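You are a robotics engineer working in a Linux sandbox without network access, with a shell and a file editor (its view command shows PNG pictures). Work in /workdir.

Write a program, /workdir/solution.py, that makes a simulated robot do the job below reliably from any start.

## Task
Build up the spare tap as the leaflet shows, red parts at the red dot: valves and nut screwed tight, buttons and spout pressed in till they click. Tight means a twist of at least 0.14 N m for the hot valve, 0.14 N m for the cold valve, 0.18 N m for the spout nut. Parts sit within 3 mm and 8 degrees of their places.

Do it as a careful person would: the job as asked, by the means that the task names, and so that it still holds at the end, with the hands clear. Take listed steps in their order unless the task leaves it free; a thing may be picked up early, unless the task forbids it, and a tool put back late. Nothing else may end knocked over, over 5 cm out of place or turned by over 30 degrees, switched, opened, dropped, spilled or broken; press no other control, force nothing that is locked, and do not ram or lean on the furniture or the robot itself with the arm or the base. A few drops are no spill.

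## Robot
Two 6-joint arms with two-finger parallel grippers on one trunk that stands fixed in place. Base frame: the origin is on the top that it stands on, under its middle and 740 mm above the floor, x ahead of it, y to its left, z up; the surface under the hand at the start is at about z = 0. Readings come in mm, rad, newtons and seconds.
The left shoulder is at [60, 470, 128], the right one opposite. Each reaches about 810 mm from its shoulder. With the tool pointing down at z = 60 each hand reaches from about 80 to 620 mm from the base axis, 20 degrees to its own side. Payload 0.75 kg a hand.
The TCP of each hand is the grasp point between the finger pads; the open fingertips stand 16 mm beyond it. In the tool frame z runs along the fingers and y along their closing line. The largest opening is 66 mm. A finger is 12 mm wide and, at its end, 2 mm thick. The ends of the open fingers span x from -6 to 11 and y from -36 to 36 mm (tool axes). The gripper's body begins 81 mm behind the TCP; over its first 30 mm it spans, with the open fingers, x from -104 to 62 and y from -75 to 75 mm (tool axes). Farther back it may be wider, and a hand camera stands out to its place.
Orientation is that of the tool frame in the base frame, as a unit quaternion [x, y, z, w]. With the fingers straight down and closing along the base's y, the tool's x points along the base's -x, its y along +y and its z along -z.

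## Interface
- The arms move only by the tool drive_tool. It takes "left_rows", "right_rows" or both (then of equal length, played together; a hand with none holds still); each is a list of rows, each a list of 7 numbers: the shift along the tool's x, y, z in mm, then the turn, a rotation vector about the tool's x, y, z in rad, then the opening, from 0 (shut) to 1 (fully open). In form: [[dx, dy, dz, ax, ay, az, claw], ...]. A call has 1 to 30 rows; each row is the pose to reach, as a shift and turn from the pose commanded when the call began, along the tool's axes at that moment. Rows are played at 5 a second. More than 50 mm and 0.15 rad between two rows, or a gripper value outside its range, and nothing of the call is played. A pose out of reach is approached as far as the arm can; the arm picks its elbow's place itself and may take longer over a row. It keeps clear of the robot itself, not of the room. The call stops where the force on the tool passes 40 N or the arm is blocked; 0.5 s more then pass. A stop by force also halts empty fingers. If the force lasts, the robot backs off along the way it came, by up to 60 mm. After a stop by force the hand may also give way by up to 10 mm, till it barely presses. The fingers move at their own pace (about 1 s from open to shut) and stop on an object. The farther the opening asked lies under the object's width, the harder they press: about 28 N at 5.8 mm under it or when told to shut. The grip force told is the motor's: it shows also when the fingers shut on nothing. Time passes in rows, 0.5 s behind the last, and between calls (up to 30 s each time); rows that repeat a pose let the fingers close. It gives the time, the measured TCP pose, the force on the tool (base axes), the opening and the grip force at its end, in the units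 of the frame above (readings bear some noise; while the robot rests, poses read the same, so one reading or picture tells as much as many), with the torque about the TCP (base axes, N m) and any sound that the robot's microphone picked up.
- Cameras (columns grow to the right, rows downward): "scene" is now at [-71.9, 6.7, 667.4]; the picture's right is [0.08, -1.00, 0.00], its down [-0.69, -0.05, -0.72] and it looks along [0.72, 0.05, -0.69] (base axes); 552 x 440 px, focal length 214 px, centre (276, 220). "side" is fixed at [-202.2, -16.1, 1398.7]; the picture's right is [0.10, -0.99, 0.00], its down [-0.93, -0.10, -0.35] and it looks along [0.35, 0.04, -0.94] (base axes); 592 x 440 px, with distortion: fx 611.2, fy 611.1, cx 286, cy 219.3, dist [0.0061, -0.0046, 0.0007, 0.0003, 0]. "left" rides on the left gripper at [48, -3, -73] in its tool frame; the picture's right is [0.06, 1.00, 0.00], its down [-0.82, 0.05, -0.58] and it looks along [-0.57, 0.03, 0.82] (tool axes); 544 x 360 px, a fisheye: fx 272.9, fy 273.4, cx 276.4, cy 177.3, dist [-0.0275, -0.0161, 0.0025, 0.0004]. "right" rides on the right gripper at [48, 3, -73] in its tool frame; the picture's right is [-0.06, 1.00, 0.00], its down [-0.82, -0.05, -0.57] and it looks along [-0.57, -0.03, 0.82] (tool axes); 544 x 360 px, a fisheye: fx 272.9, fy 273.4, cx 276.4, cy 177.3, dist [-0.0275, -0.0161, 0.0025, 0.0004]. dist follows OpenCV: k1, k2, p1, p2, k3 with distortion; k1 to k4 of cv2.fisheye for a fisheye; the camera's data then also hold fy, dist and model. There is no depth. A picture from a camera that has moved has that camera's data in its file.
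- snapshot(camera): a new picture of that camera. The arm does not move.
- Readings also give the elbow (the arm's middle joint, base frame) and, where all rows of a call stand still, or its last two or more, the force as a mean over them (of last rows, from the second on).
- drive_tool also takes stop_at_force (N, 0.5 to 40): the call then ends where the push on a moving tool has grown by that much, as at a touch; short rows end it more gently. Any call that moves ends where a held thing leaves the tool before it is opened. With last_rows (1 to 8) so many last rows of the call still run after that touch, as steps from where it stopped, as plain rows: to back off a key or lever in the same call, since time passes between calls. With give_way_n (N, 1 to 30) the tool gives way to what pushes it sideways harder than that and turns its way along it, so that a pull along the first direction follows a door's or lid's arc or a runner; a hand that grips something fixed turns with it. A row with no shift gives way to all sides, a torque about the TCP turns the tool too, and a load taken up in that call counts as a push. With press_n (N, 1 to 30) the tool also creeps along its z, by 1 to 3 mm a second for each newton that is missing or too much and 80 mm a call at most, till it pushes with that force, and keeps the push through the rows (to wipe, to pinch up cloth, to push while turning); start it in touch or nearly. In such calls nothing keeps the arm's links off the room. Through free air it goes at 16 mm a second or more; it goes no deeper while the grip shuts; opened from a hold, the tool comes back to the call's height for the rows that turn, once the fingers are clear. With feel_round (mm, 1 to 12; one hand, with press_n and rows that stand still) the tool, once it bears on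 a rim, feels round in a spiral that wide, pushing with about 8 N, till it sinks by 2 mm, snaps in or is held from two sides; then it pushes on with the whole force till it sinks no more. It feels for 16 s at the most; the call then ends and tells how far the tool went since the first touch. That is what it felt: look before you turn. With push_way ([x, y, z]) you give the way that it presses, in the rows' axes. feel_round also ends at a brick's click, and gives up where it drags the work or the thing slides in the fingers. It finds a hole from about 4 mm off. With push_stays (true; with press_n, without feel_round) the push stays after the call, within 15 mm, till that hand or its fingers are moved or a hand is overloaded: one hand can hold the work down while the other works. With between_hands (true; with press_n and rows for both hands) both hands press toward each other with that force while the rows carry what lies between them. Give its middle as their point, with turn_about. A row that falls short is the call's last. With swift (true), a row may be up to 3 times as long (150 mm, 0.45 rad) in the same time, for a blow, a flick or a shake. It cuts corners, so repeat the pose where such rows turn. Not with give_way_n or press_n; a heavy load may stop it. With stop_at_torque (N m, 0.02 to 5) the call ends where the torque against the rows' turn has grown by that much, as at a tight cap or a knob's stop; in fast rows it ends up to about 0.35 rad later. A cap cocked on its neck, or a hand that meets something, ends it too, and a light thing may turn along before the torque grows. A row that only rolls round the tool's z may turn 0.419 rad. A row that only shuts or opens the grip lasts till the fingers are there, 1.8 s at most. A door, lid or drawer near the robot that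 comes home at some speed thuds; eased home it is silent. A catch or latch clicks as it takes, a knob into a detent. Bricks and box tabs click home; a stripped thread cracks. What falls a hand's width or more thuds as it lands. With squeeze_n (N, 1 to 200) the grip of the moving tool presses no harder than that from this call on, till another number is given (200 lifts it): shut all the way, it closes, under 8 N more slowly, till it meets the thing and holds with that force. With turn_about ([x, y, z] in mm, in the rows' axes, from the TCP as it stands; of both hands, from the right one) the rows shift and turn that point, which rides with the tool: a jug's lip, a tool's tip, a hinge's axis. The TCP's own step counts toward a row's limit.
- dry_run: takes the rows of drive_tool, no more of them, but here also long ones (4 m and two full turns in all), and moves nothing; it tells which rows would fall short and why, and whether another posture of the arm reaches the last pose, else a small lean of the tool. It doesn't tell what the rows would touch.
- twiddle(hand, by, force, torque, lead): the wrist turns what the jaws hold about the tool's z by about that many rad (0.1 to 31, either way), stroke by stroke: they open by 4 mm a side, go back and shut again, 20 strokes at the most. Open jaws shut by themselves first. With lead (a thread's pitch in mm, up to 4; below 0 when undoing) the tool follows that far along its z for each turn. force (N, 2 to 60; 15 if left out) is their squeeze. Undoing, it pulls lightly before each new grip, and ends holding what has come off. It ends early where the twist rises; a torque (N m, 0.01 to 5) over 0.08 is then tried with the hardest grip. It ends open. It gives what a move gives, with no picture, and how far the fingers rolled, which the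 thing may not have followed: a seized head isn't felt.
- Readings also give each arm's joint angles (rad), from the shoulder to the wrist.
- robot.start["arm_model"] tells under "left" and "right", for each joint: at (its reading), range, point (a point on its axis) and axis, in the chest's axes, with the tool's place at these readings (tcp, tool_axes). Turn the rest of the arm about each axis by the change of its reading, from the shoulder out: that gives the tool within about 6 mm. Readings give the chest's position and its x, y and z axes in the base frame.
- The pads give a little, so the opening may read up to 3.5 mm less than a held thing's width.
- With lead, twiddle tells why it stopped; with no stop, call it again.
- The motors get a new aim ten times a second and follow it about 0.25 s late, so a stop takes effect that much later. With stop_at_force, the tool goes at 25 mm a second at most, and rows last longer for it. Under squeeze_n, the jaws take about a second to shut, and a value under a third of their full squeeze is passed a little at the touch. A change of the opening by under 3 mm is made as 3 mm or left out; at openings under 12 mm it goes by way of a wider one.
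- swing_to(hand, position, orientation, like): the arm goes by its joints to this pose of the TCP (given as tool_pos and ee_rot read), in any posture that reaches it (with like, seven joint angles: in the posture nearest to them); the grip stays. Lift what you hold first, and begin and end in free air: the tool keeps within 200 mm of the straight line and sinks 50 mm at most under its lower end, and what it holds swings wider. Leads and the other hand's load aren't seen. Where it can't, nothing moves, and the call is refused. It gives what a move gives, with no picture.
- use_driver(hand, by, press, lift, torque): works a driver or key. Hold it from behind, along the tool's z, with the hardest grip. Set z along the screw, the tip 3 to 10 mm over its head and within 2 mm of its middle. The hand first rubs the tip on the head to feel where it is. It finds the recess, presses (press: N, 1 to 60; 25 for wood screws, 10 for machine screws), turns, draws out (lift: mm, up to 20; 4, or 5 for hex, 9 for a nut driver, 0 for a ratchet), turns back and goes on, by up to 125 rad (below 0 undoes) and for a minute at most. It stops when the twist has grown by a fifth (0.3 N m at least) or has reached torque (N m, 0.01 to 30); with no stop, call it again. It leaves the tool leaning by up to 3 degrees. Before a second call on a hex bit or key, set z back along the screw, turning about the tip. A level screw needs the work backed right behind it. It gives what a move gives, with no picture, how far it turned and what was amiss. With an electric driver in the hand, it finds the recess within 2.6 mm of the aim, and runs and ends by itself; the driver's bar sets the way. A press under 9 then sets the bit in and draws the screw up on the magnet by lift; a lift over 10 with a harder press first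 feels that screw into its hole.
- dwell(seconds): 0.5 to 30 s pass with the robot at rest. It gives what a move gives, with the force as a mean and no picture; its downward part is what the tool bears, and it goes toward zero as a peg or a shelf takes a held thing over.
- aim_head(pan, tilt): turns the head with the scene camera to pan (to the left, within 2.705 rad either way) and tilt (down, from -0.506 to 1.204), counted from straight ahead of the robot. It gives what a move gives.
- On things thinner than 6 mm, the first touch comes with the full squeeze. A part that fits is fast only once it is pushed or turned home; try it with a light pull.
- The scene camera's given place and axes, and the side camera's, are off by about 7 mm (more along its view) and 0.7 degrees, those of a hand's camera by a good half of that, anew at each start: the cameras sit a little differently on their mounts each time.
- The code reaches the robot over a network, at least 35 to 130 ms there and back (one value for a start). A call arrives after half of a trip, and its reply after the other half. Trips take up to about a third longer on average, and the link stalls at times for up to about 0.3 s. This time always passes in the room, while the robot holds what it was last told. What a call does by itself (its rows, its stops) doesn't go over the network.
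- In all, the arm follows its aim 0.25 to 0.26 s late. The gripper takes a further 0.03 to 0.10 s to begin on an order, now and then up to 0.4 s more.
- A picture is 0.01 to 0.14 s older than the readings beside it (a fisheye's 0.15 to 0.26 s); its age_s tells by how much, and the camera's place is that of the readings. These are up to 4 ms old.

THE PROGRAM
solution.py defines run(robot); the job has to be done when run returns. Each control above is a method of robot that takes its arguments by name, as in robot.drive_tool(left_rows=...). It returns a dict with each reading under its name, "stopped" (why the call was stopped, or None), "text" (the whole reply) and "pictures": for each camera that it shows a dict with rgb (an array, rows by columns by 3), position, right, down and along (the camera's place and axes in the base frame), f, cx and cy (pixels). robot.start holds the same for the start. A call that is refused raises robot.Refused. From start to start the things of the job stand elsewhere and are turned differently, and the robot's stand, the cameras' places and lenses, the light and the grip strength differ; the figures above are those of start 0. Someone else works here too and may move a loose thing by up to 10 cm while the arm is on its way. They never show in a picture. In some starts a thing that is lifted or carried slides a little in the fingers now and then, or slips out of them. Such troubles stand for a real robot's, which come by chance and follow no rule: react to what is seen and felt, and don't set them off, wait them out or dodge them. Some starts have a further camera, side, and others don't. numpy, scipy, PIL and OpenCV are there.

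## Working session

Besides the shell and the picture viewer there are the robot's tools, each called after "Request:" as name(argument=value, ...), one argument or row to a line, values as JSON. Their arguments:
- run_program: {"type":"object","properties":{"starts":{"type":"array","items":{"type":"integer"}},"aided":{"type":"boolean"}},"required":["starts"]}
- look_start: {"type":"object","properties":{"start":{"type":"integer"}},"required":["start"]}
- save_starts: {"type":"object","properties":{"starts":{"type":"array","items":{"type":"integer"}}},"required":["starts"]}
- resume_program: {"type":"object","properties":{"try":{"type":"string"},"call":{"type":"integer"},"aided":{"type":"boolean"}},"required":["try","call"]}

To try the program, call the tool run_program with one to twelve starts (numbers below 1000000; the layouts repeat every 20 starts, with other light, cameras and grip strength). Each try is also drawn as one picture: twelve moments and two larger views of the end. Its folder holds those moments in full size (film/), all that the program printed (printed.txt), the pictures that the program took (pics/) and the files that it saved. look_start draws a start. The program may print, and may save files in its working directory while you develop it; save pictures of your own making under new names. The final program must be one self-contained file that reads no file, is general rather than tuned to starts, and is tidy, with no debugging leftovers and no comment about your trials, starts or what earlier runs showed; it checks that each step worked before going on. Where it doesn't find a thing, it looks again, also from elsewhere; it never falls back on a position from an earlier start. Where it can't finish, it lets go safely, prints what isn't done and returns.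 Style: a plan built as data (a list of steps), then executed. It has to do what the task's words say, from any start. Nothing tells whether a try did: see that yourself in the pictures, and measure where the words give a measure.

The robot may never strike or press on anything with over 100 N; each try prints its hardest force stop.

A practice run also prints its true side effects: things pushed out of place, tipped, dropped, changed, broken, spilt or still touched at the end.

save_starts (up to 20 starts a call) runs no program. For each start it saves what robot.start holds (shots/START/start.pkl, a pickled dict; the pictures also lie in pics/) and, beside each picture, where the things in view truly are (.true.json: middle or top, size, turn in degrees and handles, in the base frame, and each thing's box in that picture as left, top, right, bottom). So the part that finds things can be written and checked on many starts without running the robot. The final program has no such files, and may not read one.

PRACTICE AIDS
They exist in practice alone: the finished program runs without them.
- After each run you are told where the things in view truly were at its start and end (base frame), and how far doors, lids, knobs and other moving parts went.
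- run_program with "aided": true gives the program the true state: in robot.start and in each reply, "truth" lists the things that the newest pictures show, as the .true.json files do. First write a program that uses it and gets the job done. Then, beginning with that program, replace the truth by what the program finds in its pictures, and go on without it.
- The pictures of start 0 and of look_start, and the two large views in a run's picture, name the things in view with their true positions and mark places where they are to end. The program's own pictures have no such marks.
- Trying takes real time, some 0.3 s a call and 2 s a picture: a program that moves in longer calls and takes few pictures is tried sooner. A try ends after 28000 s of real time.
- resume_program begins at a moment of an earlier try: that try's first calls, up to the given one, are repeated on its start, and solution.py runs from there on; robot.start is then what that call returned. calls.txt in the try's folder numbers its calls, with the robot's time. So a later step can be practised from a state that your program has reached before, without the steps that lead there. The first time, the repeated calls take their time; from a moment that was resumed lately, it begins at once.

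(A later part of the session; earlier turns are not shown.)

```bash
cd /workdir; ls; ls src dev runs; wc -l src/* dev/*.py; cat src/a_geometry.py
```

```text
dev
pics
runs
shots
solution.py
src
start0
tl.py
v
dev:
P1.pkl
acc.py
acc2.py
base0.py
eyes0.pkl
eyes1.pkl
fing0.py
fing1.py
geo.py
kin0.py
kin1.py
kit0.py
kit1.py
lib.py
mont.py
ov0.py
t.py

runs:
002_start11
003_start0
004_start0
005_start0

src:
a_geometry.py
b_picture.py
  227 src/a_geometry.py
  158 src/b_picture.py
   49 dev/acc.py
    8 dev/acc2.py
   39 dev/base0.py
   15 dev/fing0.py
   17 dev/fing1.py
   39 dev/geo.py
   30 dev/kin0.py
   23 dev/kin1.py
   58 dev/kit0.py
  103 dev/kit1.py
   38 dev/lib.py
   26 dev/mont.py
   23 dev/ov0.py
   11 dev/t.py
  864 total
import cv2
import numpy as np
from scipy.ndimage import gaussian_filter1d, maximum_filter
from scipy.spatial import ConvexHull
from scipy.spatial.transform import Rotation

# ---------------------------------------------------------------------------
# Poses: 4 x 4 matrices, in mm
# ---------------------------------------------------------------------------

X, Y, Z = np.eye(3)


def rot(vector):
    return Rotation.from_rotvec(vector).as_matrix()


def rotvec(matrix):
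    return Rotation.from_matrix(matrix[:3, :3]).as_rotvec()


def pose(place=(0, 0, 0), axes=None):
    result = np.eye(4)
    result[:3, 3] = place
    if axes is not None:
        result[:3, :3] = axes[:3, :3]
    return result


def inverse(p):
    return pose(-p[:3, :3].T @ p[:3, 3], p[:3, :3].T)


def apply(p, points):
    return np.asarray(points, float) @ p[:3, :3].T + p[:3, 3]


def unit(v):
    return v / (np.linalg.norm(v, axis=-1, keepdims=True) + 1e-12)


def nudge(step, about):
    """The motion that turns by step[3:] about a point and then shifts by step[:3]."""
    turn = rot(step[3:])
    return pose(about + step[:3] - turn @ about, turn)


def turn_onto(a, b):
    """The least rotation that takes the direction a to the direction b."""
    axis = np.cross(a, b)
    return rot(unit(axis) * np.arctan2(np.linalg.norm(axis), a @ b))


def along(place, direction):
    """A pose at a place with its z axis in a direction."""
    return pose(place, turn_onto(Z, unit(np.array(direction, float))))


def angle_between(a, b):
    return float(np.arctan2(np.linalg.norm(np.cross(a, b)), a @ b))


def wrap(angle, period=2 * np.pi):
    return (angle + period / 2) % period - period / 2


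def heading(direction):
    return float(np.arctan2(direction[1], direction[0]))


# ---------------------------------------------------------------------------
# Solids: each tells the edges that it shows to an eye, and what it hides
# ---------------------------------------------------------------------------

def line_samples(a, b, outward, eye, spacing):
    """Rows of (point, tangent, outward) along a straight edge, about evenly spread for the eye."""
    count = int(np.clip(angle_between(a - eye, b - eye) / spacing, 1, 60))
    share = ((np.arange(count) + 0.5) / count)[:, None]
    near, far = np.linalg.norm(a - eye), np.linalg.norm(b - eye)
    share = share * near / (share * near + (1 - share) * far)
    return np.hstack([a + share * (b - a), np.tile(np.r_[unit(b - a), outward], (count, 1))])


class Turned:
    """A solid of revolution about its z axis.

    The profile is a list of (radius, height), running up the outside and down the inside;
    a third number marks a corner that shows as a rim.
    """

    def __init__(self, profile, frame=None, outline=True):
        self.frame = np.eye(4) if frame is None else frame
        self.outline = outline
        self.corners = np.array([corner[:2] for corner in profile], float)
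        self.rims = [i for i, corner in enumerate(profile) if len(corner) > 2]
        run = np.roll(self.corners, -1, 0) - self.corners
        self.normals = unit(np.c_[run[:, 1], -run[:, 0]])
        low, high = self.corners[:, 1].min(), self.corners[:, 1].max()
        self.middle = np.array([0, 0, (low + high) / 2])
        self.size = np.hypot(self.corners[:, 0].max(), (high - low) / 2)

    def edges(self, eye, spacing):
        found = []
        for i in self.rims:
            r, z = self.corners[i]
            count = int(np.clip(2 * np.pi * r / np.linalg.norm(eye - z * Z) / spacing, 8, 96))
            a = np.arange(count) * 2 * np.pi / count
            radial = np.c_[np.cos(a), np.sin(a), np.zeros(count)]
            out = unit(self.normals[i] + self.normals[i - 1])
            found.append(np.hstack([r * radial + z * Z, np.cross(Z, radial), out[0] * radial + out[1] * Z]))
        if self.outline:
            reach = np.hypot(eye[0], eye[1])
            for (r0, z0), (r1, z1), (nr, nz) in zip(self.corners, self.corners[1:], self.normals):
                if nr > 0.5 and abs(z1 - z0) > 1.9 and reach > 1e-6:
                    cosine = (nr * r0 + nz * (z0 - eye[2])) / (nr * reach)
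                    for side in (-1, 1) if abs(cosine) < 0.95 else ():
                        a = heading(eye) + side * np.arccos(cosine)
                        radial = np.array([np.cos(a), np.sin(a), 0])
                        found.append(line_samples(r0 * radial + z0 * Z, r1 * radial + z1 * Z,
                                                  nr * radial + nz * Z, eye, spacing))
        return found

    def hides(self, eye, points):
        run = eye - points
        r0, z0 = self.corners.T
        r1, z1 = np.roll(self.corners, -1, 0).T
        z1 = np.where(abs(z1 - z0) < 1e-3, z0 + 1e-3, z1)
        slope = (r1 - r0) / (z1 - z0)
        start, growth = r0 + slope * (points[:, 2:] - z0), slope * run[:, 2:]
        a = (run[:, :2] ** 2).sum(1)[:, None] - growth ** 2
        b = (points[:, :2] * run[:, :2]).sum(1)[:, None] - start * growth
        c = (points[:, :2] ** 2).sum(1)[:, None] - start ** 2
        square = b * b - a * c
        root = np.sqrt(np.maximum(square, 0))
        hidden = np.zeros(len(points), bool)
        for sign in (-1, 1):
            t = (sign * root - b) / np.where(abs(a) < 1e-9, 1e-9, a)
            share = (points[:, 2:] + t * run[:, 2:] - z0) / (z1 - z0)
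            hidden |= ((square > 0) & (t > 0) & (t < 1) & (share >= 0) & (share <= 1)).any(1)
        return hidden


class Ball:
    def __init__(self, middle, radius):
        self.frame, self.middle, self.size = pose(middle), np.zeros(3), radius
        self.corners = np.array([[radius, 0.0]])

    def edges(self, eye, spacing):
        distance = np.linalg.norm(eye)
        a = np.arange(16) * np.pi / 8
        sine = min(self.size / distance, 1)
        axes = turn_onto(Z, eye / distance)
        radial = np.c_[np.cos(a), np.sin(a), np.zeros(16)]
        outward = radial * np.sqrt(1 - sine ** 2) + sine * Z
        return [np.hstack([v @ axes.T for v in (self.size * outward, np.cross(Z, radial), outward)])]

    def hides(self, eye, points):
        way = unit(eye - points)
        depth = (points * way).sum(1)
        return (depth < 0) & ((points ** 2).sum(1) - depth ** 2 < self.size ** 2)


class Block:
    """A convex solid, given by its corners, and the pairs of points between which it shows edges."""

    def __init__(self, corners, lines=(), frame=None):
        self.frame = np.eye(4) if frame is None else frame
        self.corners = np.array(corners, float)
        self.planes = np.unique(ConvexHull(self.corners).equations.round(6), axis=0)
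        self.middle = self.corners.mean(0)
        self.size = np.linalg.norm(self.corners - self.middle, axis=1).max()
        self.lines = []
        for a, b in np.array(lines, float).reshape(-1, 2, 3):
            touching = abs(self.planes @ np.r_[(a + b) / 2, 1]) < 1e-3
            self.lines.append((a, b, unit(self.planes[touching, :3].sum(0))))

    def edges(self, eye, spacing):
        return [line_samples(a, b, outward, eye, 2 * spacing) for a, b, outward in self.lines]

    def hides(self, eye, points):
        outside = points @ self.planes[:, :3].T + self.planes[:, 3]
        rate = (eye - points) @ self.planes[:, :3].T
        t = -outside / np.where(abs(rate) < 1e-9, 1e-9, rate)
        enter = np.where(rate < 0, t, 0).max(1)
        leave = np.where(rate >= 0, t, 1).min(1)
        return np.maximum(enter, 0) < np.minimum(leave, 1)


def prism(outline, low, high, uprights=True):
    top = [(x, y, high) for x, y in outline]
    foot = [(x, y, low) for x, y in outline]
    return Block(top + foot, list(zip(top, top[1:] + top[:1])) + (list(zip(top, foot)) if uprights else []))


def box(x0, x1, y0, y1, low, high, uprights=True):
    return prism([(x0, y0), (x1, y0), (x1, y1), (x0, y1)], low, high, uprights)


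def rod(a, b, radius, outline=True):
    a, b = np.array(a, float), np.array(b, float)
    length = np.linalg.norm(b - a)
    return Turned([(0, 0), (radius, 0), (radius, length), (0, length)], along(a, b - a), outline)


def edges_of(solids, place, eye, spacing):
    """Rows of (point, tangent, outward) on the edges of solids that stand at a place."""
    found = [np.zeros((0, 3, 3))]
    for solid in solids:
        frame = place @ solid.frame
        for rows in solid.edges(apply(inverse(frame), eye), spacing):
            rows = rows.reshape(-1, 3, 3) @ frame[:3, :3].T
            rows[:, 0] += frame[:3, 3]
            found.append(rows)
    return np.concatenate(found)


def hidden_by(solids, place, eye, points):
    hidden = np.zeros(len(points), bool)
    sight = unit(points - eye)
    for solid in solids:
        frame = place @ solid.frame
        middle = apply(frame, solid.middle) - eye
        near = ~hidden & (middle @ middle - (sight @ middle) ** 2 < solid.size ** 2)
        if near.any():
            back = inverse(frame)
            hidden[near] = solid.hides(apply(back, eye), apply(back, points[near]))
    return hidden
```

```bash
cd /workdir; cat src/b_picture.py; cat dev/lib.py dev/base0.py
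```

```text
# ---------------------------------------------------------------------------
# Pictures, and the fitting of edges to them
# ---------------------------------------------------------------------------

COLOUR_AXES = np.array([[1 / 3, 1 / 3, 1 / 3], [1.0, -1.0, 0.0], [0.35, 0.35, -0.7]], np.float32)
STEP = 0.5  # px between the samples across an edge


class Picture:
    """A picture with its lens. eye is the camera's pose; it starts as the robot tells it."""

    def __init__(self, shot):
        self.rgb = np.asarray(shot["rgb"])
        self.focal = np.array([shot["f"], shot.get("fy", shot["f"])])
        self.centre = np.array([shot["cx"], shot["cy"]])
        self.fisheye = np.array(shot["dist"], float) if shot.get("model") == "fisheye" else None
        axes = np.array([shot["right"], shot["down"], shot["along"]], float).T
        self.eye = pose(shot["position"], Rotation.from_matrix(axes).as_matrix())
        smooth = cv2.GaussianBlur(self.rgb.astype(np.float32), (0, 0), 0.6)
        self.tone = np.log(smooth + 0.2 * np.median(smooth) + 5) @ COLOUR_AXES.T
        self.maps = {}

    def lens(self, points):
        """Pixels of points that are given in the camera's axes."""
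        if self.fisheye is None:
            return points[..., :2] / np.maximum(points[..., 2:], 1e-3) * self.focal + self.centre
        off = np.linalg.norm(points[..., :2], axis=-1, keepdims=True) + 1e-9
        angle = np.arctan2(off, points[..., 2:])
        bent = angle * np.polyval([*self.fisheye[::-1], 1], np.minimum(angle, 1.3) ** 2)
        return points[..., :2] * bent / off * self.focal + self.centre

    def pixels(self, points):
        return self.lens(apply(inverse(self.eye), points))

    def rays(self, pixels):
        flat = (np.asarray(pixels, float) - self.centre) / self.focal
        off = np.linalg.norm(flat, axis=-1, keepdims=True) + 1e-9
        angle = np.arctan(off) if self.fisheye is None else off
        for _ in range(0 if self.fisheye is None else 8):
            angle = off / np.polyval([*self.fisheye[::-1], 1], np.minimum(angle, 1.3) ** 2)
        return np.concatenate([flat * np.sin(angle) / off, np.cos(angle)], -1) @ self.eye[:3, :3].T

    def inside(self, pixels, margin=3):
        size = np.array(self.rgb.shape[1::-1])
        within = ((pixels >= margin) & (pixels < size - 1 - margin)).all(-1)
        if self.fisheye is not None:
            within &= np.linalg.norm((pixels - self.centre) / self.focal, axis=-1) < 0.93
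        return within

    def edge_maps(self, blur):
        """For each of eight directions across an edge, how strong such an edge is near each pixel."""
        if blur not in self.maps:
            gx, gy = (cv2.Sobel(self.tone, cv2.CV_32F, *d, scale=1 / 8) for d in ((1, 0), (0, 1)))
            slope = [np.linalg.norm(float(np.cos(a)) * gx + float(np.sin(a)) * gy, axis=-1)
                     for a in np.arange(8) * np.pi / 8]
            maps = []
            for k in range(8):
                own = np.maximum(slope[k] - 1.3 * slope[k - 4] - 0.006, 0)
                near = cv2.GaussianBlur(own / (own + 0.04), (0, 0), blur)
                maps.append(near - cv2.GaussianBlur(near, (0, 0), 4 * blur))
            self.maps[blur] = np.array(maps) * (1 + blur)
        return self.maps[blur]

    def sample(self, pixels, image=None):
        pixels = np.asarray(pixels, np.float32)
        return cv2.remap(self.tone if image is None else image, pixels[..., 0], pixels[..., 1],
                         cv2.INTER_LINEAR, borderMode=cv2.BORDER_REPLICATE)


def visible_edges(picture, solids, place, scenery, spacing=0.012):
    """The edge samples of solids at a place that neither they nor the scenery's (solids, place) hide."""
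    eye = picture.eye[:3, 3]
    rows = edges_of(solids, place, eye, spacing)
    rows = rows[picture.inside(picture.pixels(rows[:, 0]))]
    for other, there in [(solids, place), *scenery]:
        rows = rows[~hidden_by(other, there, eye, rows[:, 0] + 0.25 * rows[:, 2])]
    return rows


class Edges:
    """Edge samples in a picture: how strong an edge the picture has at each offset across them."""

    def __init__(self, picture, rows, reach):
        self.picture, self.points = picture, rows[:, 0]
        self.at = picture.pixels(self.points)
        self.lengthwise = unit(picture.pixels(self.points + 0.05 * rows[:, 1]) - self.at)
        self.across = self.lengthwise[:, ::-1] * [1, -1]
        self.offsets = np.arange(-reach, reach + STEP / 2, STEP)
        spots = self.at[:, None] + np.r_[-reach - STEP, self.offsets, reach + STEP][:, None] * self.across[:, None]
        tone = sum(picture.sample(spots + k * self.lengthwise[:, None]) for k in (-1.2, 0, 1.2)) / 3
        self.slope = np.linalg.norm(tone[:, 2:] - tone[:, :-2], axis=-1) / (2 * STEP)
        strength = self.slope / (self.slope + 0.06)
        peak = np.maximum(strength - gaussian_filter1d(strength, 2.5 / STEP, axis=1, mode="nearest"), 0)
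        self.strength = peak / (peak + 0.12)

    def shifts(self, motion):
        """How far across itself each sample goes in the picture when its point makes this motion."""
        return ((self.picture.pixels(apply(motion, self.points)) - self.at) * self.across).sum(1)

    def rates(self, about):
        """The shifts for each of the six parts of a small motion about a point."""
        steps = np.diag([0.1, 0.1, 0.1, 0.001, 0.001, 0.001])
        return np.stack([self.shifts(nudge(step, about)) / step.sum() for step in steps], 1)

    def scores(self, shifts, blur):
        """The mean edge strength for each column of shifts."""
        strength = gaussian_filter1d(self.strength, blur / STEP, axis=1, mode="nearest")
        index = np.clip(np.round((shifts - self.offsets[0]) / STEP).astype(int), 0, len(self.offsets) - 1)
        return np.take_along_axis(strength, index, 1).mean(0)

    def pull(self, shifts, width):
        """Where the edges near these shifts lie, and how much each of them counts."""
        weight = self.strength ** 2 * np.exp(-0.5 * ((self.offsets - shifts[:, None]) / width) ** 2)
        mass = weight.sum(1)
        return (weight @ self.offsets + 1e-9 * shifts) / (mass + 1e-9), mass / (mass + 0.25)


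def settle(edges, rates, spread, start, widths):
    """The small motion that lays the samples on the picture's edges, and its information matrix.

    spread is the expected size of each of the motion's parts; widths is the narrowing reach of the pull.
    """
    prior = np.diag(1 / np.asarray(spread, float) ** 2)
    step, known = np.array(start, float), prior
    for width in widths:
        for _ in range(4):
            aims, weight = edges.pull(rates @ step, width)
            weighted = rates.T * weight / (2.0 * width) ** 2
            known = weighted @ rates + prior
            step = np.linalg.solve(known, weighted @ aims)
    return step, known


def grid(*axes):
    return np.stack(np.meshgrid(*axes, indexing="ij"), -1).reshape(-1, len(axes))


def span(reach, step):
    return np.arange(-round(reach / step), round(reach / step) + 1) * step


def sweep(picture, rows, about, steps, blur):
    """How well the edge samples lie on the picture's edges after each of many small motions."""
    points = rows[:, 0]
    at = picture.pixels(points)
    way = picture.pixels(points + 0.05 * rows[:, 1]) - at
    kind = np.round(np.arctan2(-way[:, 0], way[:, 1]) / np.pi * 8).astype(int) % 8
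    maps = picture.edge_maps(blur)
    turns = Rotation.from_rotvec(steps[:, 3:]).as_matrix()
    scores = []
    for part in np.array_split(np.arange(len(steps)), 1 + len(steps) * len(points) // 400000):
        moved = (points - about) @ turns[part].transpose(0, 2, 1) + about + steps[part, None, :3]
        pixels = picture.pixels(moved)
        u, v = np.clip(np.round(pixels).astype(int), 0, np.array(maps.shape[:0:-1]) - 1).transpose(2, 0, 1)
        scores.append((maps[kind, v, u] * picture.inside(pixels)).mean(1))
    return np.concatenate(scores)
import glob,pickle,sys,os,time
_src=''.join(open(f).read() for f in sorted(glob.glob('/workdir/src/[a-y]_*.py')))
open('/tmp/_all.py','w').write(_src)
exec(compile(_src,'/tmp/_all.py','exec'))
np.set_printoptions(precision=2,suppress=True,linewidth=200)
def loadsnap(f):
    r=pickle.load(open(f,'rb')); h=list(r['pictures'])[0]; c=Picture(r['pictures'][h]); c.truth=r.get('truth'); c.state=r.get('state'); c.hand=h; c.name=f.split('/')[-1][:-4]
    c.told=c.eye.copy()
    return c
def toolpose(st,h): return pose(st[h+'_tool_pos'],Rotation.from_quat(st[h+'_ee_rot']).as_matrix())
def draw(c,rowsets,S=2,crop=None,flip=True,label=None):
    im=cv2.resize(c.rgb,None,fx=S,fy=S,interpolation=cv2.INTER_CUBIC)
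    cols=[(0,255,0),(255,0,255),(0,255,255),(255,255,0)]
    for k,rows in enumerate(rowsets):
        P=rows[:,0] if rows.ndim==3 else rows
        for u in (c.pixels(P)+0.5)*S-0.5:
            if abs(u).max()<5000: cv2.circle(im,tuple(np.round(u*8).astype(int)),7 if S>2 else 5,cols[k%4],-1,cv2.LINE_AA,3)
    if crop: im=im[int(crop[1]*S):int(crop[3]*S),int(crop[0]*S):int(crop[2]*S)]
    im=np.ascontiguousarray(im[::-1,::-1] if flip else im)
    cv2.putText(im,label or getattr(c,'name',''),(3,14),0,0.45,(255,255,0),1,cv2.LINE_AA)
    return im
def sheet(ims,cols,out='v/a.png'):
    h=max(i.shape[0] for i in ims); w=max(i.shape[1] for i in ims)
    W=np.zeros((h*((len(ims)+cols-1)//cols),w*cols,3),np.uint8)
    for k,i in enumerate(ims): W[k//cols*h:k//cols*h+i.shape[0],k%cols*w:k%cols*w+i.shape[1]]=i
    cv2.imwrite(out,W[...,::-1])
def ortho(c,o,a,b,ra,rb,S=5,tick=10,label=''):
    """plane o + s*a + t*b ; s to the right, t upward"""
    s=np.arange(ra[0],ra[1],np.sign(ra[1]-ra[0])/S); t=np.arange(rb[1],rb[0],-np.sign(rb[1]-rb[0])/S)
    P=np.array(o,float)+s[None,:,None]*np.array(a)+t[:,None,None]*np.array(b)
    im=c.sample(c.pixels(P),(255*(c.rgb/255.)**0.75).astype(np.uint8)).copy()
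    for i in range(-1000,1000,tick):
        if min(ra)<=i<max(ra):
            x=int(abs(i-ra[0])*S); cv2.putText(im,str(i),(x-10,im.shape[0]-4),0,0.35,(255,255,0))
            for j in range(-1000,1000,tick):
                if min(rb)<=j<max(rb):
                    y=int(abs(rb[1]-j)*S); cv2.circle(im,(x,y),1,(0,255,0),-1); cv2.putText(im,str(j),(2,y+3),0,0.35,(255,255,0))
    cv2.putText(im,label,(30,12),0,0.45,(255,255,0)); return im
import numpy as np, pickle, time, os
from scipy.spatial.transform import Rotation as Ro
np.set_printoptions(precision=2,suppress=True,linewidth=200)
DOWN=np.array([[-1.,0,0],[0,1,0],[0,0,-1]])
def Rz(a): return Ro.from_rotvec([0,0,a]).as_matrix()
def Rv(v): return Ro.from_rotvec(v).as_matrix()
class X:
    def __init__(s,robot):
        s.r=robot; s.last=robot.start; s.claw={h:min(1,robot.start[h+'_grip_width']/66) for h in('left','right')}; s.n=0; s.log=[]
    def pose(s,h):
        return np.array(s.last[h+'_tool_pos']),Ro.from_quat(s.last[h+'_ee_rot']).as_matrix()
    def rec(s,r,tag=''):
        s.last=r
        s.log.append((tag,{k:v for k,v in r.items() if k!='pictures'}))
        return r
    def go(s,h,p,R=None,claw=None,step=30,hold=0,**kw):
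        p0,R0=s.pose(h)
        if R is None: R=R0
        if claw is not None: s.claw[h]=claw
        d=R0.T@(np.array(p,float)-p0); a=Ro.from_matrix(R0.T@R).as_rotvec()
        n=int(max(1,np.ceil(np.linalg.norm(d)/step),np.ceil(np.linalg.norm(a)/0.13)))
        n=min(n,30-hold)
        rows=[[*map(float,d*(i+1)/n),*map(float,a*(i+1)/n),s.claw[h]] for i in range(n)]
        rows+=[rows[-1]]*hold
        return s.rec(s.r.drive_tool(**{h+'_rows':rows},**kw),'go')
    def rel(s,h,d,a=(0,0,0),n=1,claw=None,hold=0,**kw):
        p0,R0=s.pose(h)
        if claw is not None: s.claw[h]=claw
        d=R0.T@np.array(d,float); a=R0.T@np.array(a,float)
        rows=[[*map(float,d*(i+1)/n),*map(float,a*(i+1)/n),s.claw[h]] for i in range(n)]
        rows+=[rows[-1]]*hold
        return s.rec(s.r.drive_tool(**{h+'_rows':rows},**kw),'rel')
    def snap(s,c,tag=''):
        r=s.r.snapshot(camera=c)
        pickle.dump(r,open(f's{s.n:03d}_{c}_{tag}.pkl','wb')); s.n+=1
        return r
    def show(s,h,tag=''):
        p,R=s.pose(h); r=s.last
        print(tag,'t',r['t'],'p',p,'rot',np.degrees(Ro.from_matrix(R@DOWN.T).as_rotvec()),'F',r[h+'_ft_force'],'T',r[h+'_ft_torque'],'w',r[h+'_grip_width'],r[h+'_gripper_force'],r['stopped'])
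```

```bash
cd /workdir; cat dev/kit0.py dev/kit1.py dev/kin0.py dev/kin1.py
```

```text
from lib import *
R='rim'
def finger(side,w,off=(0,0,0)):
    tip=[(12.5,-1,17),(1,-1,16),(12,3,17),(1,3,16),(-14,3,-60),(-14,32,-60),(23,4,-39),(22,24,-39)]
    base=[(31,4,-45),(31,40,-45),(29,4,-60),(29,40,-60),(10,4,-45),(10,40,-45),(10,4,-90),(10,40,-90),(24,4,-90),(24,40,-90),(24,4,-39),(24,40,-39)]
    return [Block(np.array(p)*[1,side,1]+[0,side*w/2,0]+off) for p in (tip,base)]
def fingers(w,off=(0,0,0)): return finger(1,w,off)+finger(-1,w,off)
S={}
S['board']=[box(-140,140,-340,340,-24,0,False)]
S['jumper']=[Turned([(0,0),(9,0,R),(9,5.5,R),(3.5,5.5),(3.5,35),(0,35)])]
S['washer']=[Turned([(10.7,0),(14.5,0,R),(14.5,2.5,R),(10.7,2.5,R)])]
S['seal']=[Turned([(8.5,0),(12.5,0),(12.5,2,R),(11,4),(9,4),(8.5,3,R)])]
S['nut']=[Turned([(9,0),(18,0,R),(18,16),(16,18),(9,18,R)])]
S['valve']=[Turned([(0,0),(14.5,12),(14.5,14),(12,14),(12,26),(10,26),(10,40,R),(4,41),(4,70),(0,70)])]
S['shroud']=[Turned([(17,0),(19,0),(19,31,R),(16,34),(4.5,34,R)])]
S['head']=[Turned([(4,0),(10.5,0),(10.5,17,R),(4.2,18,R)],outline=False)]
S['button']=[Turned([(0,0),(9,0,R),(9,11,R),(8,12),(0,12)])]
def things(o=(313,-20)):
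    T=[('board',pose([o[0],o[1],24]))]
    for s in (1,-1):
        for k,x,y,z in [('jumper',-90,160,24),('washer',-90,100,34),('shroud',55,165,24),('head',25,260,24),('valve',-15,175,25),('button',-60,245,24)]:
            T.append((k,pose([o[0]+x,o[1]+s*y,z])))
    T+=[('seal',pose([o[0]-90,o[1]+35,34])),('nut',pose([o[0]-90,o[1]-35,24]))]
    return T
OCC=[([Block([(x,y,z) for x in(290,395) for y in(-130,90) for z in (24,80)])],np.eye(4)),([Block([(x,y,z) for x in(455,470) for y in(80,420) for z in (0,260)])],np.eye(4))]
def rowsfor(c,T,occ=OCC,fing=True,S=S,off=(0,0,0)):
    sc=[(S[k],p) for k,p in T]+occ
    if fing:
        tool=c.eye@inverse(c.told)@toolpose(c.state,c.hand)
        sc=sc+[(fingers(c.state[c.hand+'_grip_width'],off),tool)]
    return [visible_edges(c,S[k],p,[x for x in sc if x[1] is not p]) for k,p in T]
def track(c,T,coarse=True,**kw):
    if coarse:
        rows=np.concatenate(rowsfor(c,T,**kw)); e=c.eye[:3,3]
        for reach,step,blur in [(0.09,0.015,3),(0.02,0.007,1.5)]:
            g=grid(span(reach,step),span(reach,step),span(reach*0.7,step*1.3))@c.eye[:3,:3].T
            steps=np.c_[0*g,g]; sc=sweep(c,rows[::2],e,steps,blur)
            m=nudge(steps[sc.argmax()],e); c.eye=inverse(m)@c.eye
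    for widths in [(5,3,2),(3,2,1.3),(1.3,0.9)]:
        rows=np.concatenate(rowsfor(c,T,**kw)); e=c.eye[:3,3]
        E=Edges(c,rows,12); J=E.rates(e)
        st,known=settle(E,J,[8,8,8,.05,.05,.05],np.zeros(6),widths)
        c.eye=inverse(nudge(st,e))@c.eye
    return E.scores((J@st)[:,None],0.7)[0],len(rows),np.sqrt(np.diag(np.linalg.inv(known)))
if __name__=='__main__':
    fs=sorted(glob.glob('runs/005_start0/s0*yaw.pkl'))+sorted(glob.glob('runs/004_start0/s0*.pkl'))[4:35]
    T=things(); ims=[]; out=[]; corr=np.eye(4)
    for i,f in enumerate(fs):
        c=loadsnap(f); t0=time.time()
        if i>=10: c.eye=c.told@corr0
        sc,n,sd=track(c,T,off=(0,-4,0))
        d=inverse(c.told)@c.eye
        if i==0: corr0=d
        w=c.eye@inverse(c.told)
        print(c.name,'%.2f'%sc,n,'dp',c.eye[:3,3]-c.told[:3,3],'rot',np.degrees(rotvec(w)),'sd',sd[:3],np.degrees(sd[3:]),'%.1fs'%(time.time()-t0))
        out.append((f,c.eye))
        if i in(0,3,10,15,19,27,31,34,37): ims.append(draw(c,[np.concatenate(rowsfor(c,T,off=(0,-4,0)))],S=1.2))
    sheet(ims,3); pickle.dump(out,open('dev/eyes0.pkl','wb'))
from lib import *
from kit0 import fingers
R='rim'
P0=dict(jr=9.3,jz=5.5,jr0=9.3,jz0=1.5,jp=3.9,jt=34,jr2=3,jt2=35, wr=14.7,wz=2.5,wi=10.7,wi2=9.5,wz2=2.3,wb=14.5,wbz=0.1, sr=12.5,sz=2.2,si=7.3,siz=3.5,
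 nr=18,nz=16.5,nr2=16.2,nz2=18.5,ni2=10.5,niz2=18.5,ni=8.7,niz=16.5,nb=17.5,nbz=0.5,
 vf=14.3,vfz=12.5,vh=12,vhz=25.5,vc=10.2,vcz=38.7,vcz0=26,vs=4,vsz=64,vt=3,vtz=70,
 hr=19.2,hz=31,hr2=15.8,hz2=34.3,hi=4.7,hiz=34.2, cr=10.7,cz=18,ci=4.2,ciz=18.3,ca=3,caz=12,cb=5,cbr=26,
 br=9,bz=10.7,br0=9,bz0=1,
 bx=10,py=75,pr=19,pz=58.5,pr2=15.5,pz2=58.5,pi=10.3,piz=55.3,pi2=12,piz2=56.5,mr=14.8,mz=63.5,mi=8.8,miz=61.5,mi2=10,miz2=63,bar=14,barz=24,
 dx=-19,dz=40,dr=6,ty=40,tz=38.5,tr=4.3,
 f0=-25.5,f1=-9.5,fz=16,fy=107,fy0=94.5,sx=45,k0=25,k1=45,ky0=19,ky1=49,kz=24, vb=20,vbz=12, bw=140,bl=340)
def disc(c,n,r): return Turned([(0,-0.5),(r,-0.5),(r,0,R),(0,0)],along(c,n))
def hexa(af,low,high,phase=0):
    a=phase+np.arange(6)*np.pi/3; return prism(list(zip(af/0.866*np.cos(a),af/0.866*np.sin(a))),low,high)
def shapes(p):
    class N: pass
    n=N(); n.__dict__.update(p); S={}
    S['board']=[box(-n.bw,n.bw,-n.bl,n.bl,-24,0,False),box(n.f0,n.f1,-n.fy,n.fy,0,n.fz)]
    for s in (1,-1):
        S['board']+=[box(n.f1,n.sx,s*n.fy0,s*n.fy,0,n.fz),box(n.k0,n.k1,s*n.ky0,s*n.ky1,0,n.kz),box(-15-n.vb,-15+n.vb,s*175-n.vb,s*175+n.vb,0,n.vbz)]
    S['board']+=[Block([(x,y,z) for x in(94,130) for y in(-260,-220) for z in (0,35)])]
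    S['jumper']=[Turned([(0,0),(n.jr0,0),(n.jr0,n.jz0,R),(n.jr,n.jz,R),(n.jp,n.jz),(n.jp,n.jt,R),(n.jr2,n.jt2,R),(0,n.jt2)])]
    S['washer']=[Turned([(n.wi,n.wbz),(n.wb,n.wbz,R),(n.wr,n.wz,R),(n.wi,n.wz,R)]),Turned([(0,-10),(n.wi2,-10),(n.wi2,n.wz2,R),(0,n.wz2)],outline=False)]
    S['seal']=[Turned([(8.5,0),(11,0),(n.sr,n.sz,R),(11,3.5),(9,3.5),(8.5,2)],outline=False),Turned([(0,-10),(n.si,-10),(n.si,n.siz,R),(0,n.siz)],outline=False)]
    S['nut']=[Turned([(15,0),(n.nb,n.nbz,R),(n.nr,n.nz,R),(n.nr2,n.nz2,R),(n.ni2,n.niz2,R),(n.ni,n.niz,R)])]
    S['valve']=[Turned([(0,0),(10,0),(10,n.vfz-1.5),(n.vf,n.vfz-1.5),(n.vf,n.vfz,R),(n.vc,n.vfz),(n.vc-0.01,n.vcz0-0.1),(n.vc,n.vcz0,R),(n.vc,n.vcz,R),(8.5,40.5),(n.vs,40.5),(n.vs,n.vsz),(n.vt,n.vsz),(n.vt,n.vtz),(0,n.vtz)]),hexa(n.vh,n.vfz,n.vhz)]
    S['shroud']=[Turned([(17,0),(n.hr,0),(n.hr,n.hz,R),(n.hr2,n.hz2,R),(n.hi,n.hiz,R)])]
    S['head']=[Turned([(4,0),(11,0),(11,n.cz-1),(n.cr,n.cz,R),(n.ci,n.ciz,R)],outline=False)]
    for k in range(4):
        d=np.array([np.cos(k*np.pi/2),np.sin(k*np.pi/2),0]); L=n.cbr-10-n.cb*0.8
        S['head']+=[rod(10*d+n.caz*Z,(10+L)*d+n.caz*Z,n.ca),Ball(n.cbr*d+n.caz*Z,n.cb)]
    S['button']=[Turned([(0,0),(n.br0,0),(n.br0,n.bz0,R),(n.br,n.bz,R),(7.5,12),(0,12)])]
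    B=[Turned([(0,0),(15,0),(n.mr,n.mz-1),(n.mr,n.mz,R),(n.mi2,n.miz2,R),(n.mi,n.miz,R),(n.mi,40),(0,40)],pose([n.bx,0,0])),rod([n.bx,-n.py,n.barz],[n.bx,n.py,n.barz],n.bar)]
    for s in(1,-1):
        o=np.array([n.bx,s*n.py,0])
        B+=[Turned([(0,0),(n.pr,0),(n.pr,n.pz,R),(n.pr2,n.pz2,R),(15,n.piz2),(n.pi2,n.piz2,R),(n.pi,n.piz,R),(n.pi,30),(0,30)],pose(o)),
            disc(o+[n.dx-0.5,0,n.dz],-X,n.dr),disc([n.bx,s*n.ty,n.tz],Z,n.tr),
            Turned([(0,15),(11,15),(11,32),(17,32),(17,46),(13,46),(23.5,62),(23.5,66),(10,66),(10,72),(0,72)],along(o+n.barz*Z,X),outline=False)]
    S['body']=B
    return S
def things(o=(313,-20)):
    T=[('board',pose([o[0],o[1],24])),('body',pose([o[0],o[1],24]))]
    for s in (1,-1):
        for k,x,y,z in [('jumper',-90,160,24),('washer',-90,100,34),('shroud',55,165,24),('head',25,260,24),('valve',-15,175,25),('button',-60,245,24)]:
            T.append((k,pose([o[0]+x,o[1]+s*y,z],rot(Z*np.radians(-20*s)) if k=='head' else None)))
    T+=[('seal',pose([o[0]-90,o[1]+35,34])),('nut',pose([o[0]-90,o[1]-35,24]))]
    return T
OCC=[([Block([(x,y,z) for x in(455,470) for y in(80,420) for z in (0,260)])],np.eye(4))]
def scen(c,T,S):
    tool=c.eye@inverse(c.told)@toolpose(c.state,c.hand)
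    return [(S[k],p) for k,p in T]+OCC+[(fingers(c.state[c.hand+'_grip_width'],(0,-4 if c.hand=='left' else 0,0)),tool)]
def allrows(c,T,S): return np.concatenate([edges_of(S[k],p,c.eye[:3,3],0.012) for k,p in T])
def vis(c,T,S):
    rows=allrows(c,T,S); ok=c.inside(c.pixels(rows[:,0])); e=c.eye[:3,3]
    for s,p in scen(c,T,S):
        i=np.nonzero(ok)[0]; ok[i]=~hidden_by(s,p,e,rows[i,0]+0.25*rows[i,2])
    return rows,ok
def ba(cs,T,P,names,widths,psd=1.0):
    from concurrent.futures import ProcessPoolExecutor
    S=shapes(P); Ss=[shapes({**P,k:P[k]+1e-4}) for k in names]; D=[]
    for c in cs:
        rows,ok=vis(c,T,S); e=c.eye[:3,3]; E=Edges(c,rows[ok],8); J=E.rates(e); K=[]
        cache={}
        for k,S2 in zip(names,Ss):
            r2=[]
            for i,(kk,p) in enumerate(T):
                if i not in cache: cache[i]=edges_of(S[kk],p,e,0.012)
                r2.append(edges_of(S2[kk],p,e,0.012) if kk in OWN[k] else cache[i])
            r2=np.concatenate(r2)
            K.append(((c.pixels(r2[ok,0])-E.at)*E.across).sum(1)/1e-4 if len(r2)==len(rows) else np.zeros(ok.sum()))
        D.append((E,J,np.array(K).T.reshape(len(J),-1),e))
    m=len(names); xs=np.zeros((len(cs),6)); y=np.zeros(m); pr=np.diag(1/np.array([5,5,5,.03,.03,.03])**2)
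    for w in widths:
        for it in range(5):
            H=np.eye(m)/psd**2; g=np.zeros(m); keep=[]
            for i,(E,J,K,e) in enumerate(D):
                a,wt=E.pull(J@xs[i]+K@y,w); wt=wt/(2*w)**2
                A=np.linalg.inv((J.T*wt)@J+pr); B=(J.T*wt)@K; ga=(J.T*wt)@a
                H+=(K.T*wt)@K-B.T@A@B; g+=(K.T*wt)@a-B.T@A@ga; keep.append((A,B,ga))
            y=np.linalg.solve(H,g)
            for i,(A,B,ga) in enumerate(keep): xs[i]=A@(ga-B@y)
    for c,x,(E,J,K,e) in zip(cs,xs,D):
        c.eye=inverse(nudge(x,e))@c.eye; c.score=E.scores((J@x+K@y)[:,None],0.7)[0]
    print('score',np.mean([c.score for c in cs]))
    return {**P,**{k:P[k]+d for k,d in zip(names,y)}},dict(zip(names,np.sqrt(np.diag(np.linalg.inv(H)))))
def own():
    S=shapes(P0); out={}
    for k in P0:
        S2=shapes({**P0,k:P0[k]+1e-4}); out[k]=[n for n in S if any(abs(a.corners-b.corners).max()>0 or abs(a.frame-b.frame).max()>0 for a,b in zip(S[n],S2[n]))]
    return out
OWN=own()
if __name__=='__main__':
    from acc import loadall
    cs=loadall()[:-2]; T=things(); P=dict(P0)
    P,_=ba(cs,T,P,[],(2.5,1.5))
    for widths in [(2.5,1.5),(1.5,1.0),(1.0,0.8)]:
        P,sd=ba(cs,T,P,list(P0),widths)
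    print(' '.join(f'{k}={P[k]:.2f}({sd[k]:.2f})' for k in P))
    pickle.dump([(c.file,c.eye) for c in cs],open('dev/eyes1.pkl','wb')); pickle.dump(P,open('dev/P1.pkl','wb'))
    S=shapes(P); ims=[]
    for i in (10,13,15,18,33,34):
        rows,ok=vis(cs[i],T,S); ims.append(draw(cs[i],[rows[ok]],S=1.8))
    sheet(ims,2)
from lib import *
st0=pickle.load(open('shots/0/start.pkl','rb'))
M=st0['arm_model']['left']
def chain(q):
    T=pose(st0['chest position']); ax=[];pt=[]
    for j in range(7):
        a=np.array(M['axis'][j]); p=np.array(M['point'][j])
        if not a.any(): continue
        a=unit(a)
        ax.append(T[:3,:3]@a); pt.append(apply(T,p))
        T=T@nudge(np.r_[0,0,0,a*(q[j]-M['at'][j])],p)
    return np.array(ax),np.array(pt),T@pose(M['tcp'],np.array(M['tool_axes']).T)
if __name__=='__main__':
    E=pickle.load(open('dev/eyes0.pkl','rb'))[:-2]
    A=[];b=[]
    for f,eye in E:
        c=loadsnap(f); ax,pt,T=chain(c.state['left_joint angles']); tp=toolpose(c.state,'left')
        d=inverse(T)@tp
        if len(A)%6==0: print('fk',d[:3,3],np.degrees(rotvec(d)))
        e=c.told[:3,3]; w=eye@inverse(c.told); y=np.r_[eye[:3,3]-e,rotvec(w)*150]
        J=[np.r_[np.cross(a,e-p),a*150] for a,p in zip(ax,pt)]
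        J+=[np.r_[tp[:3,k],0,0,0] for k in range(3)]+[np.r_[0,0,0,tp[:3,k]*150] for k in range(3)]
        A.append(np.array(J).T); b.append(y)
    A=np.array(A);b=np.array(b)
    sd=np.r_[[.05]*6,[4]*3,[.01]*3]
    A2=A.reshape(-1,A.shape[-1]); x=np.linalg.solve(A2.T@A2/0.5**2+np.diag(1/sd**2),A2.T@b.ravel()/0.5**2)
    print(np.degrees(x[:6]),x[6:9],np.degrees(x[9:]))
    res=b-A@x; res[:,3:]*=57.3/150
    for (f,_),r in zip(E,res): print(f[-20:],r)
    print(res.std(0))
from kin0 import *
E=pickle.load(open('dev/eyes1.pkl','rb'))
A=[];b=[];Q=[]
for f,eye in E:
    eye=pose([0,0,-1.1])@eye
    c=loadsnap(f); ax,pt,T=chain(c.state['left_joint angles']); tp=toolpose(c.state,'left')
    e=c.told[:3,3]; w=eye@inverse(c.told); y=np.r_[eye[:3,3]-e,rotvec(w)*150]
    J=[np.r_[np.cross(a,e-p),a*150] for a,p in zip(ax,pt)]
    com=apply(tp,[-10,0,-100])
    tau=[a@np.cross(com-p,-Z)/300 for a,p in zip(ax,pt)]
    G=[J[k]*tau[k] for k in (1,2,3,4)]
    J+=[np.r_[tp[:3,k],0,0,0] for k in range(3)]+[np.r_[0,0,0,tp[:3,k]*150] for k in range(3)]
    A.append(np.array(J+G).T); b.append(y); Q.append(c.state['left_joint angles'])
A=np.array(A);b=np.array(b)
for n in (12,16):
    sd=np.r_[[.05]*6,[4]*3,[.01]*3,[.03]*4][:n]
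    A2=A.reshape(-1,A.shape[-1])[:,:n]; x=np.linalg.solve(A2.T@A2/0.3**2+np.diag(1/sd**2),A2.T@b.ravel()/0.3**2)
    print(np.degrees(x[:6]),x[6:9],np.degrees(x[9:]))
    res=b-A[...,:n]@x; res[:,3:]*=57.3/150
    print(res.std(0))
for (f,_),r,a in zip(E,res,A):
    rr=r.copy(); rr[3:]*=150/57.3
    print(f[-20:],r,'  joints',np.degrees(np.linalg.solve(a[:,:6],rr)))
```

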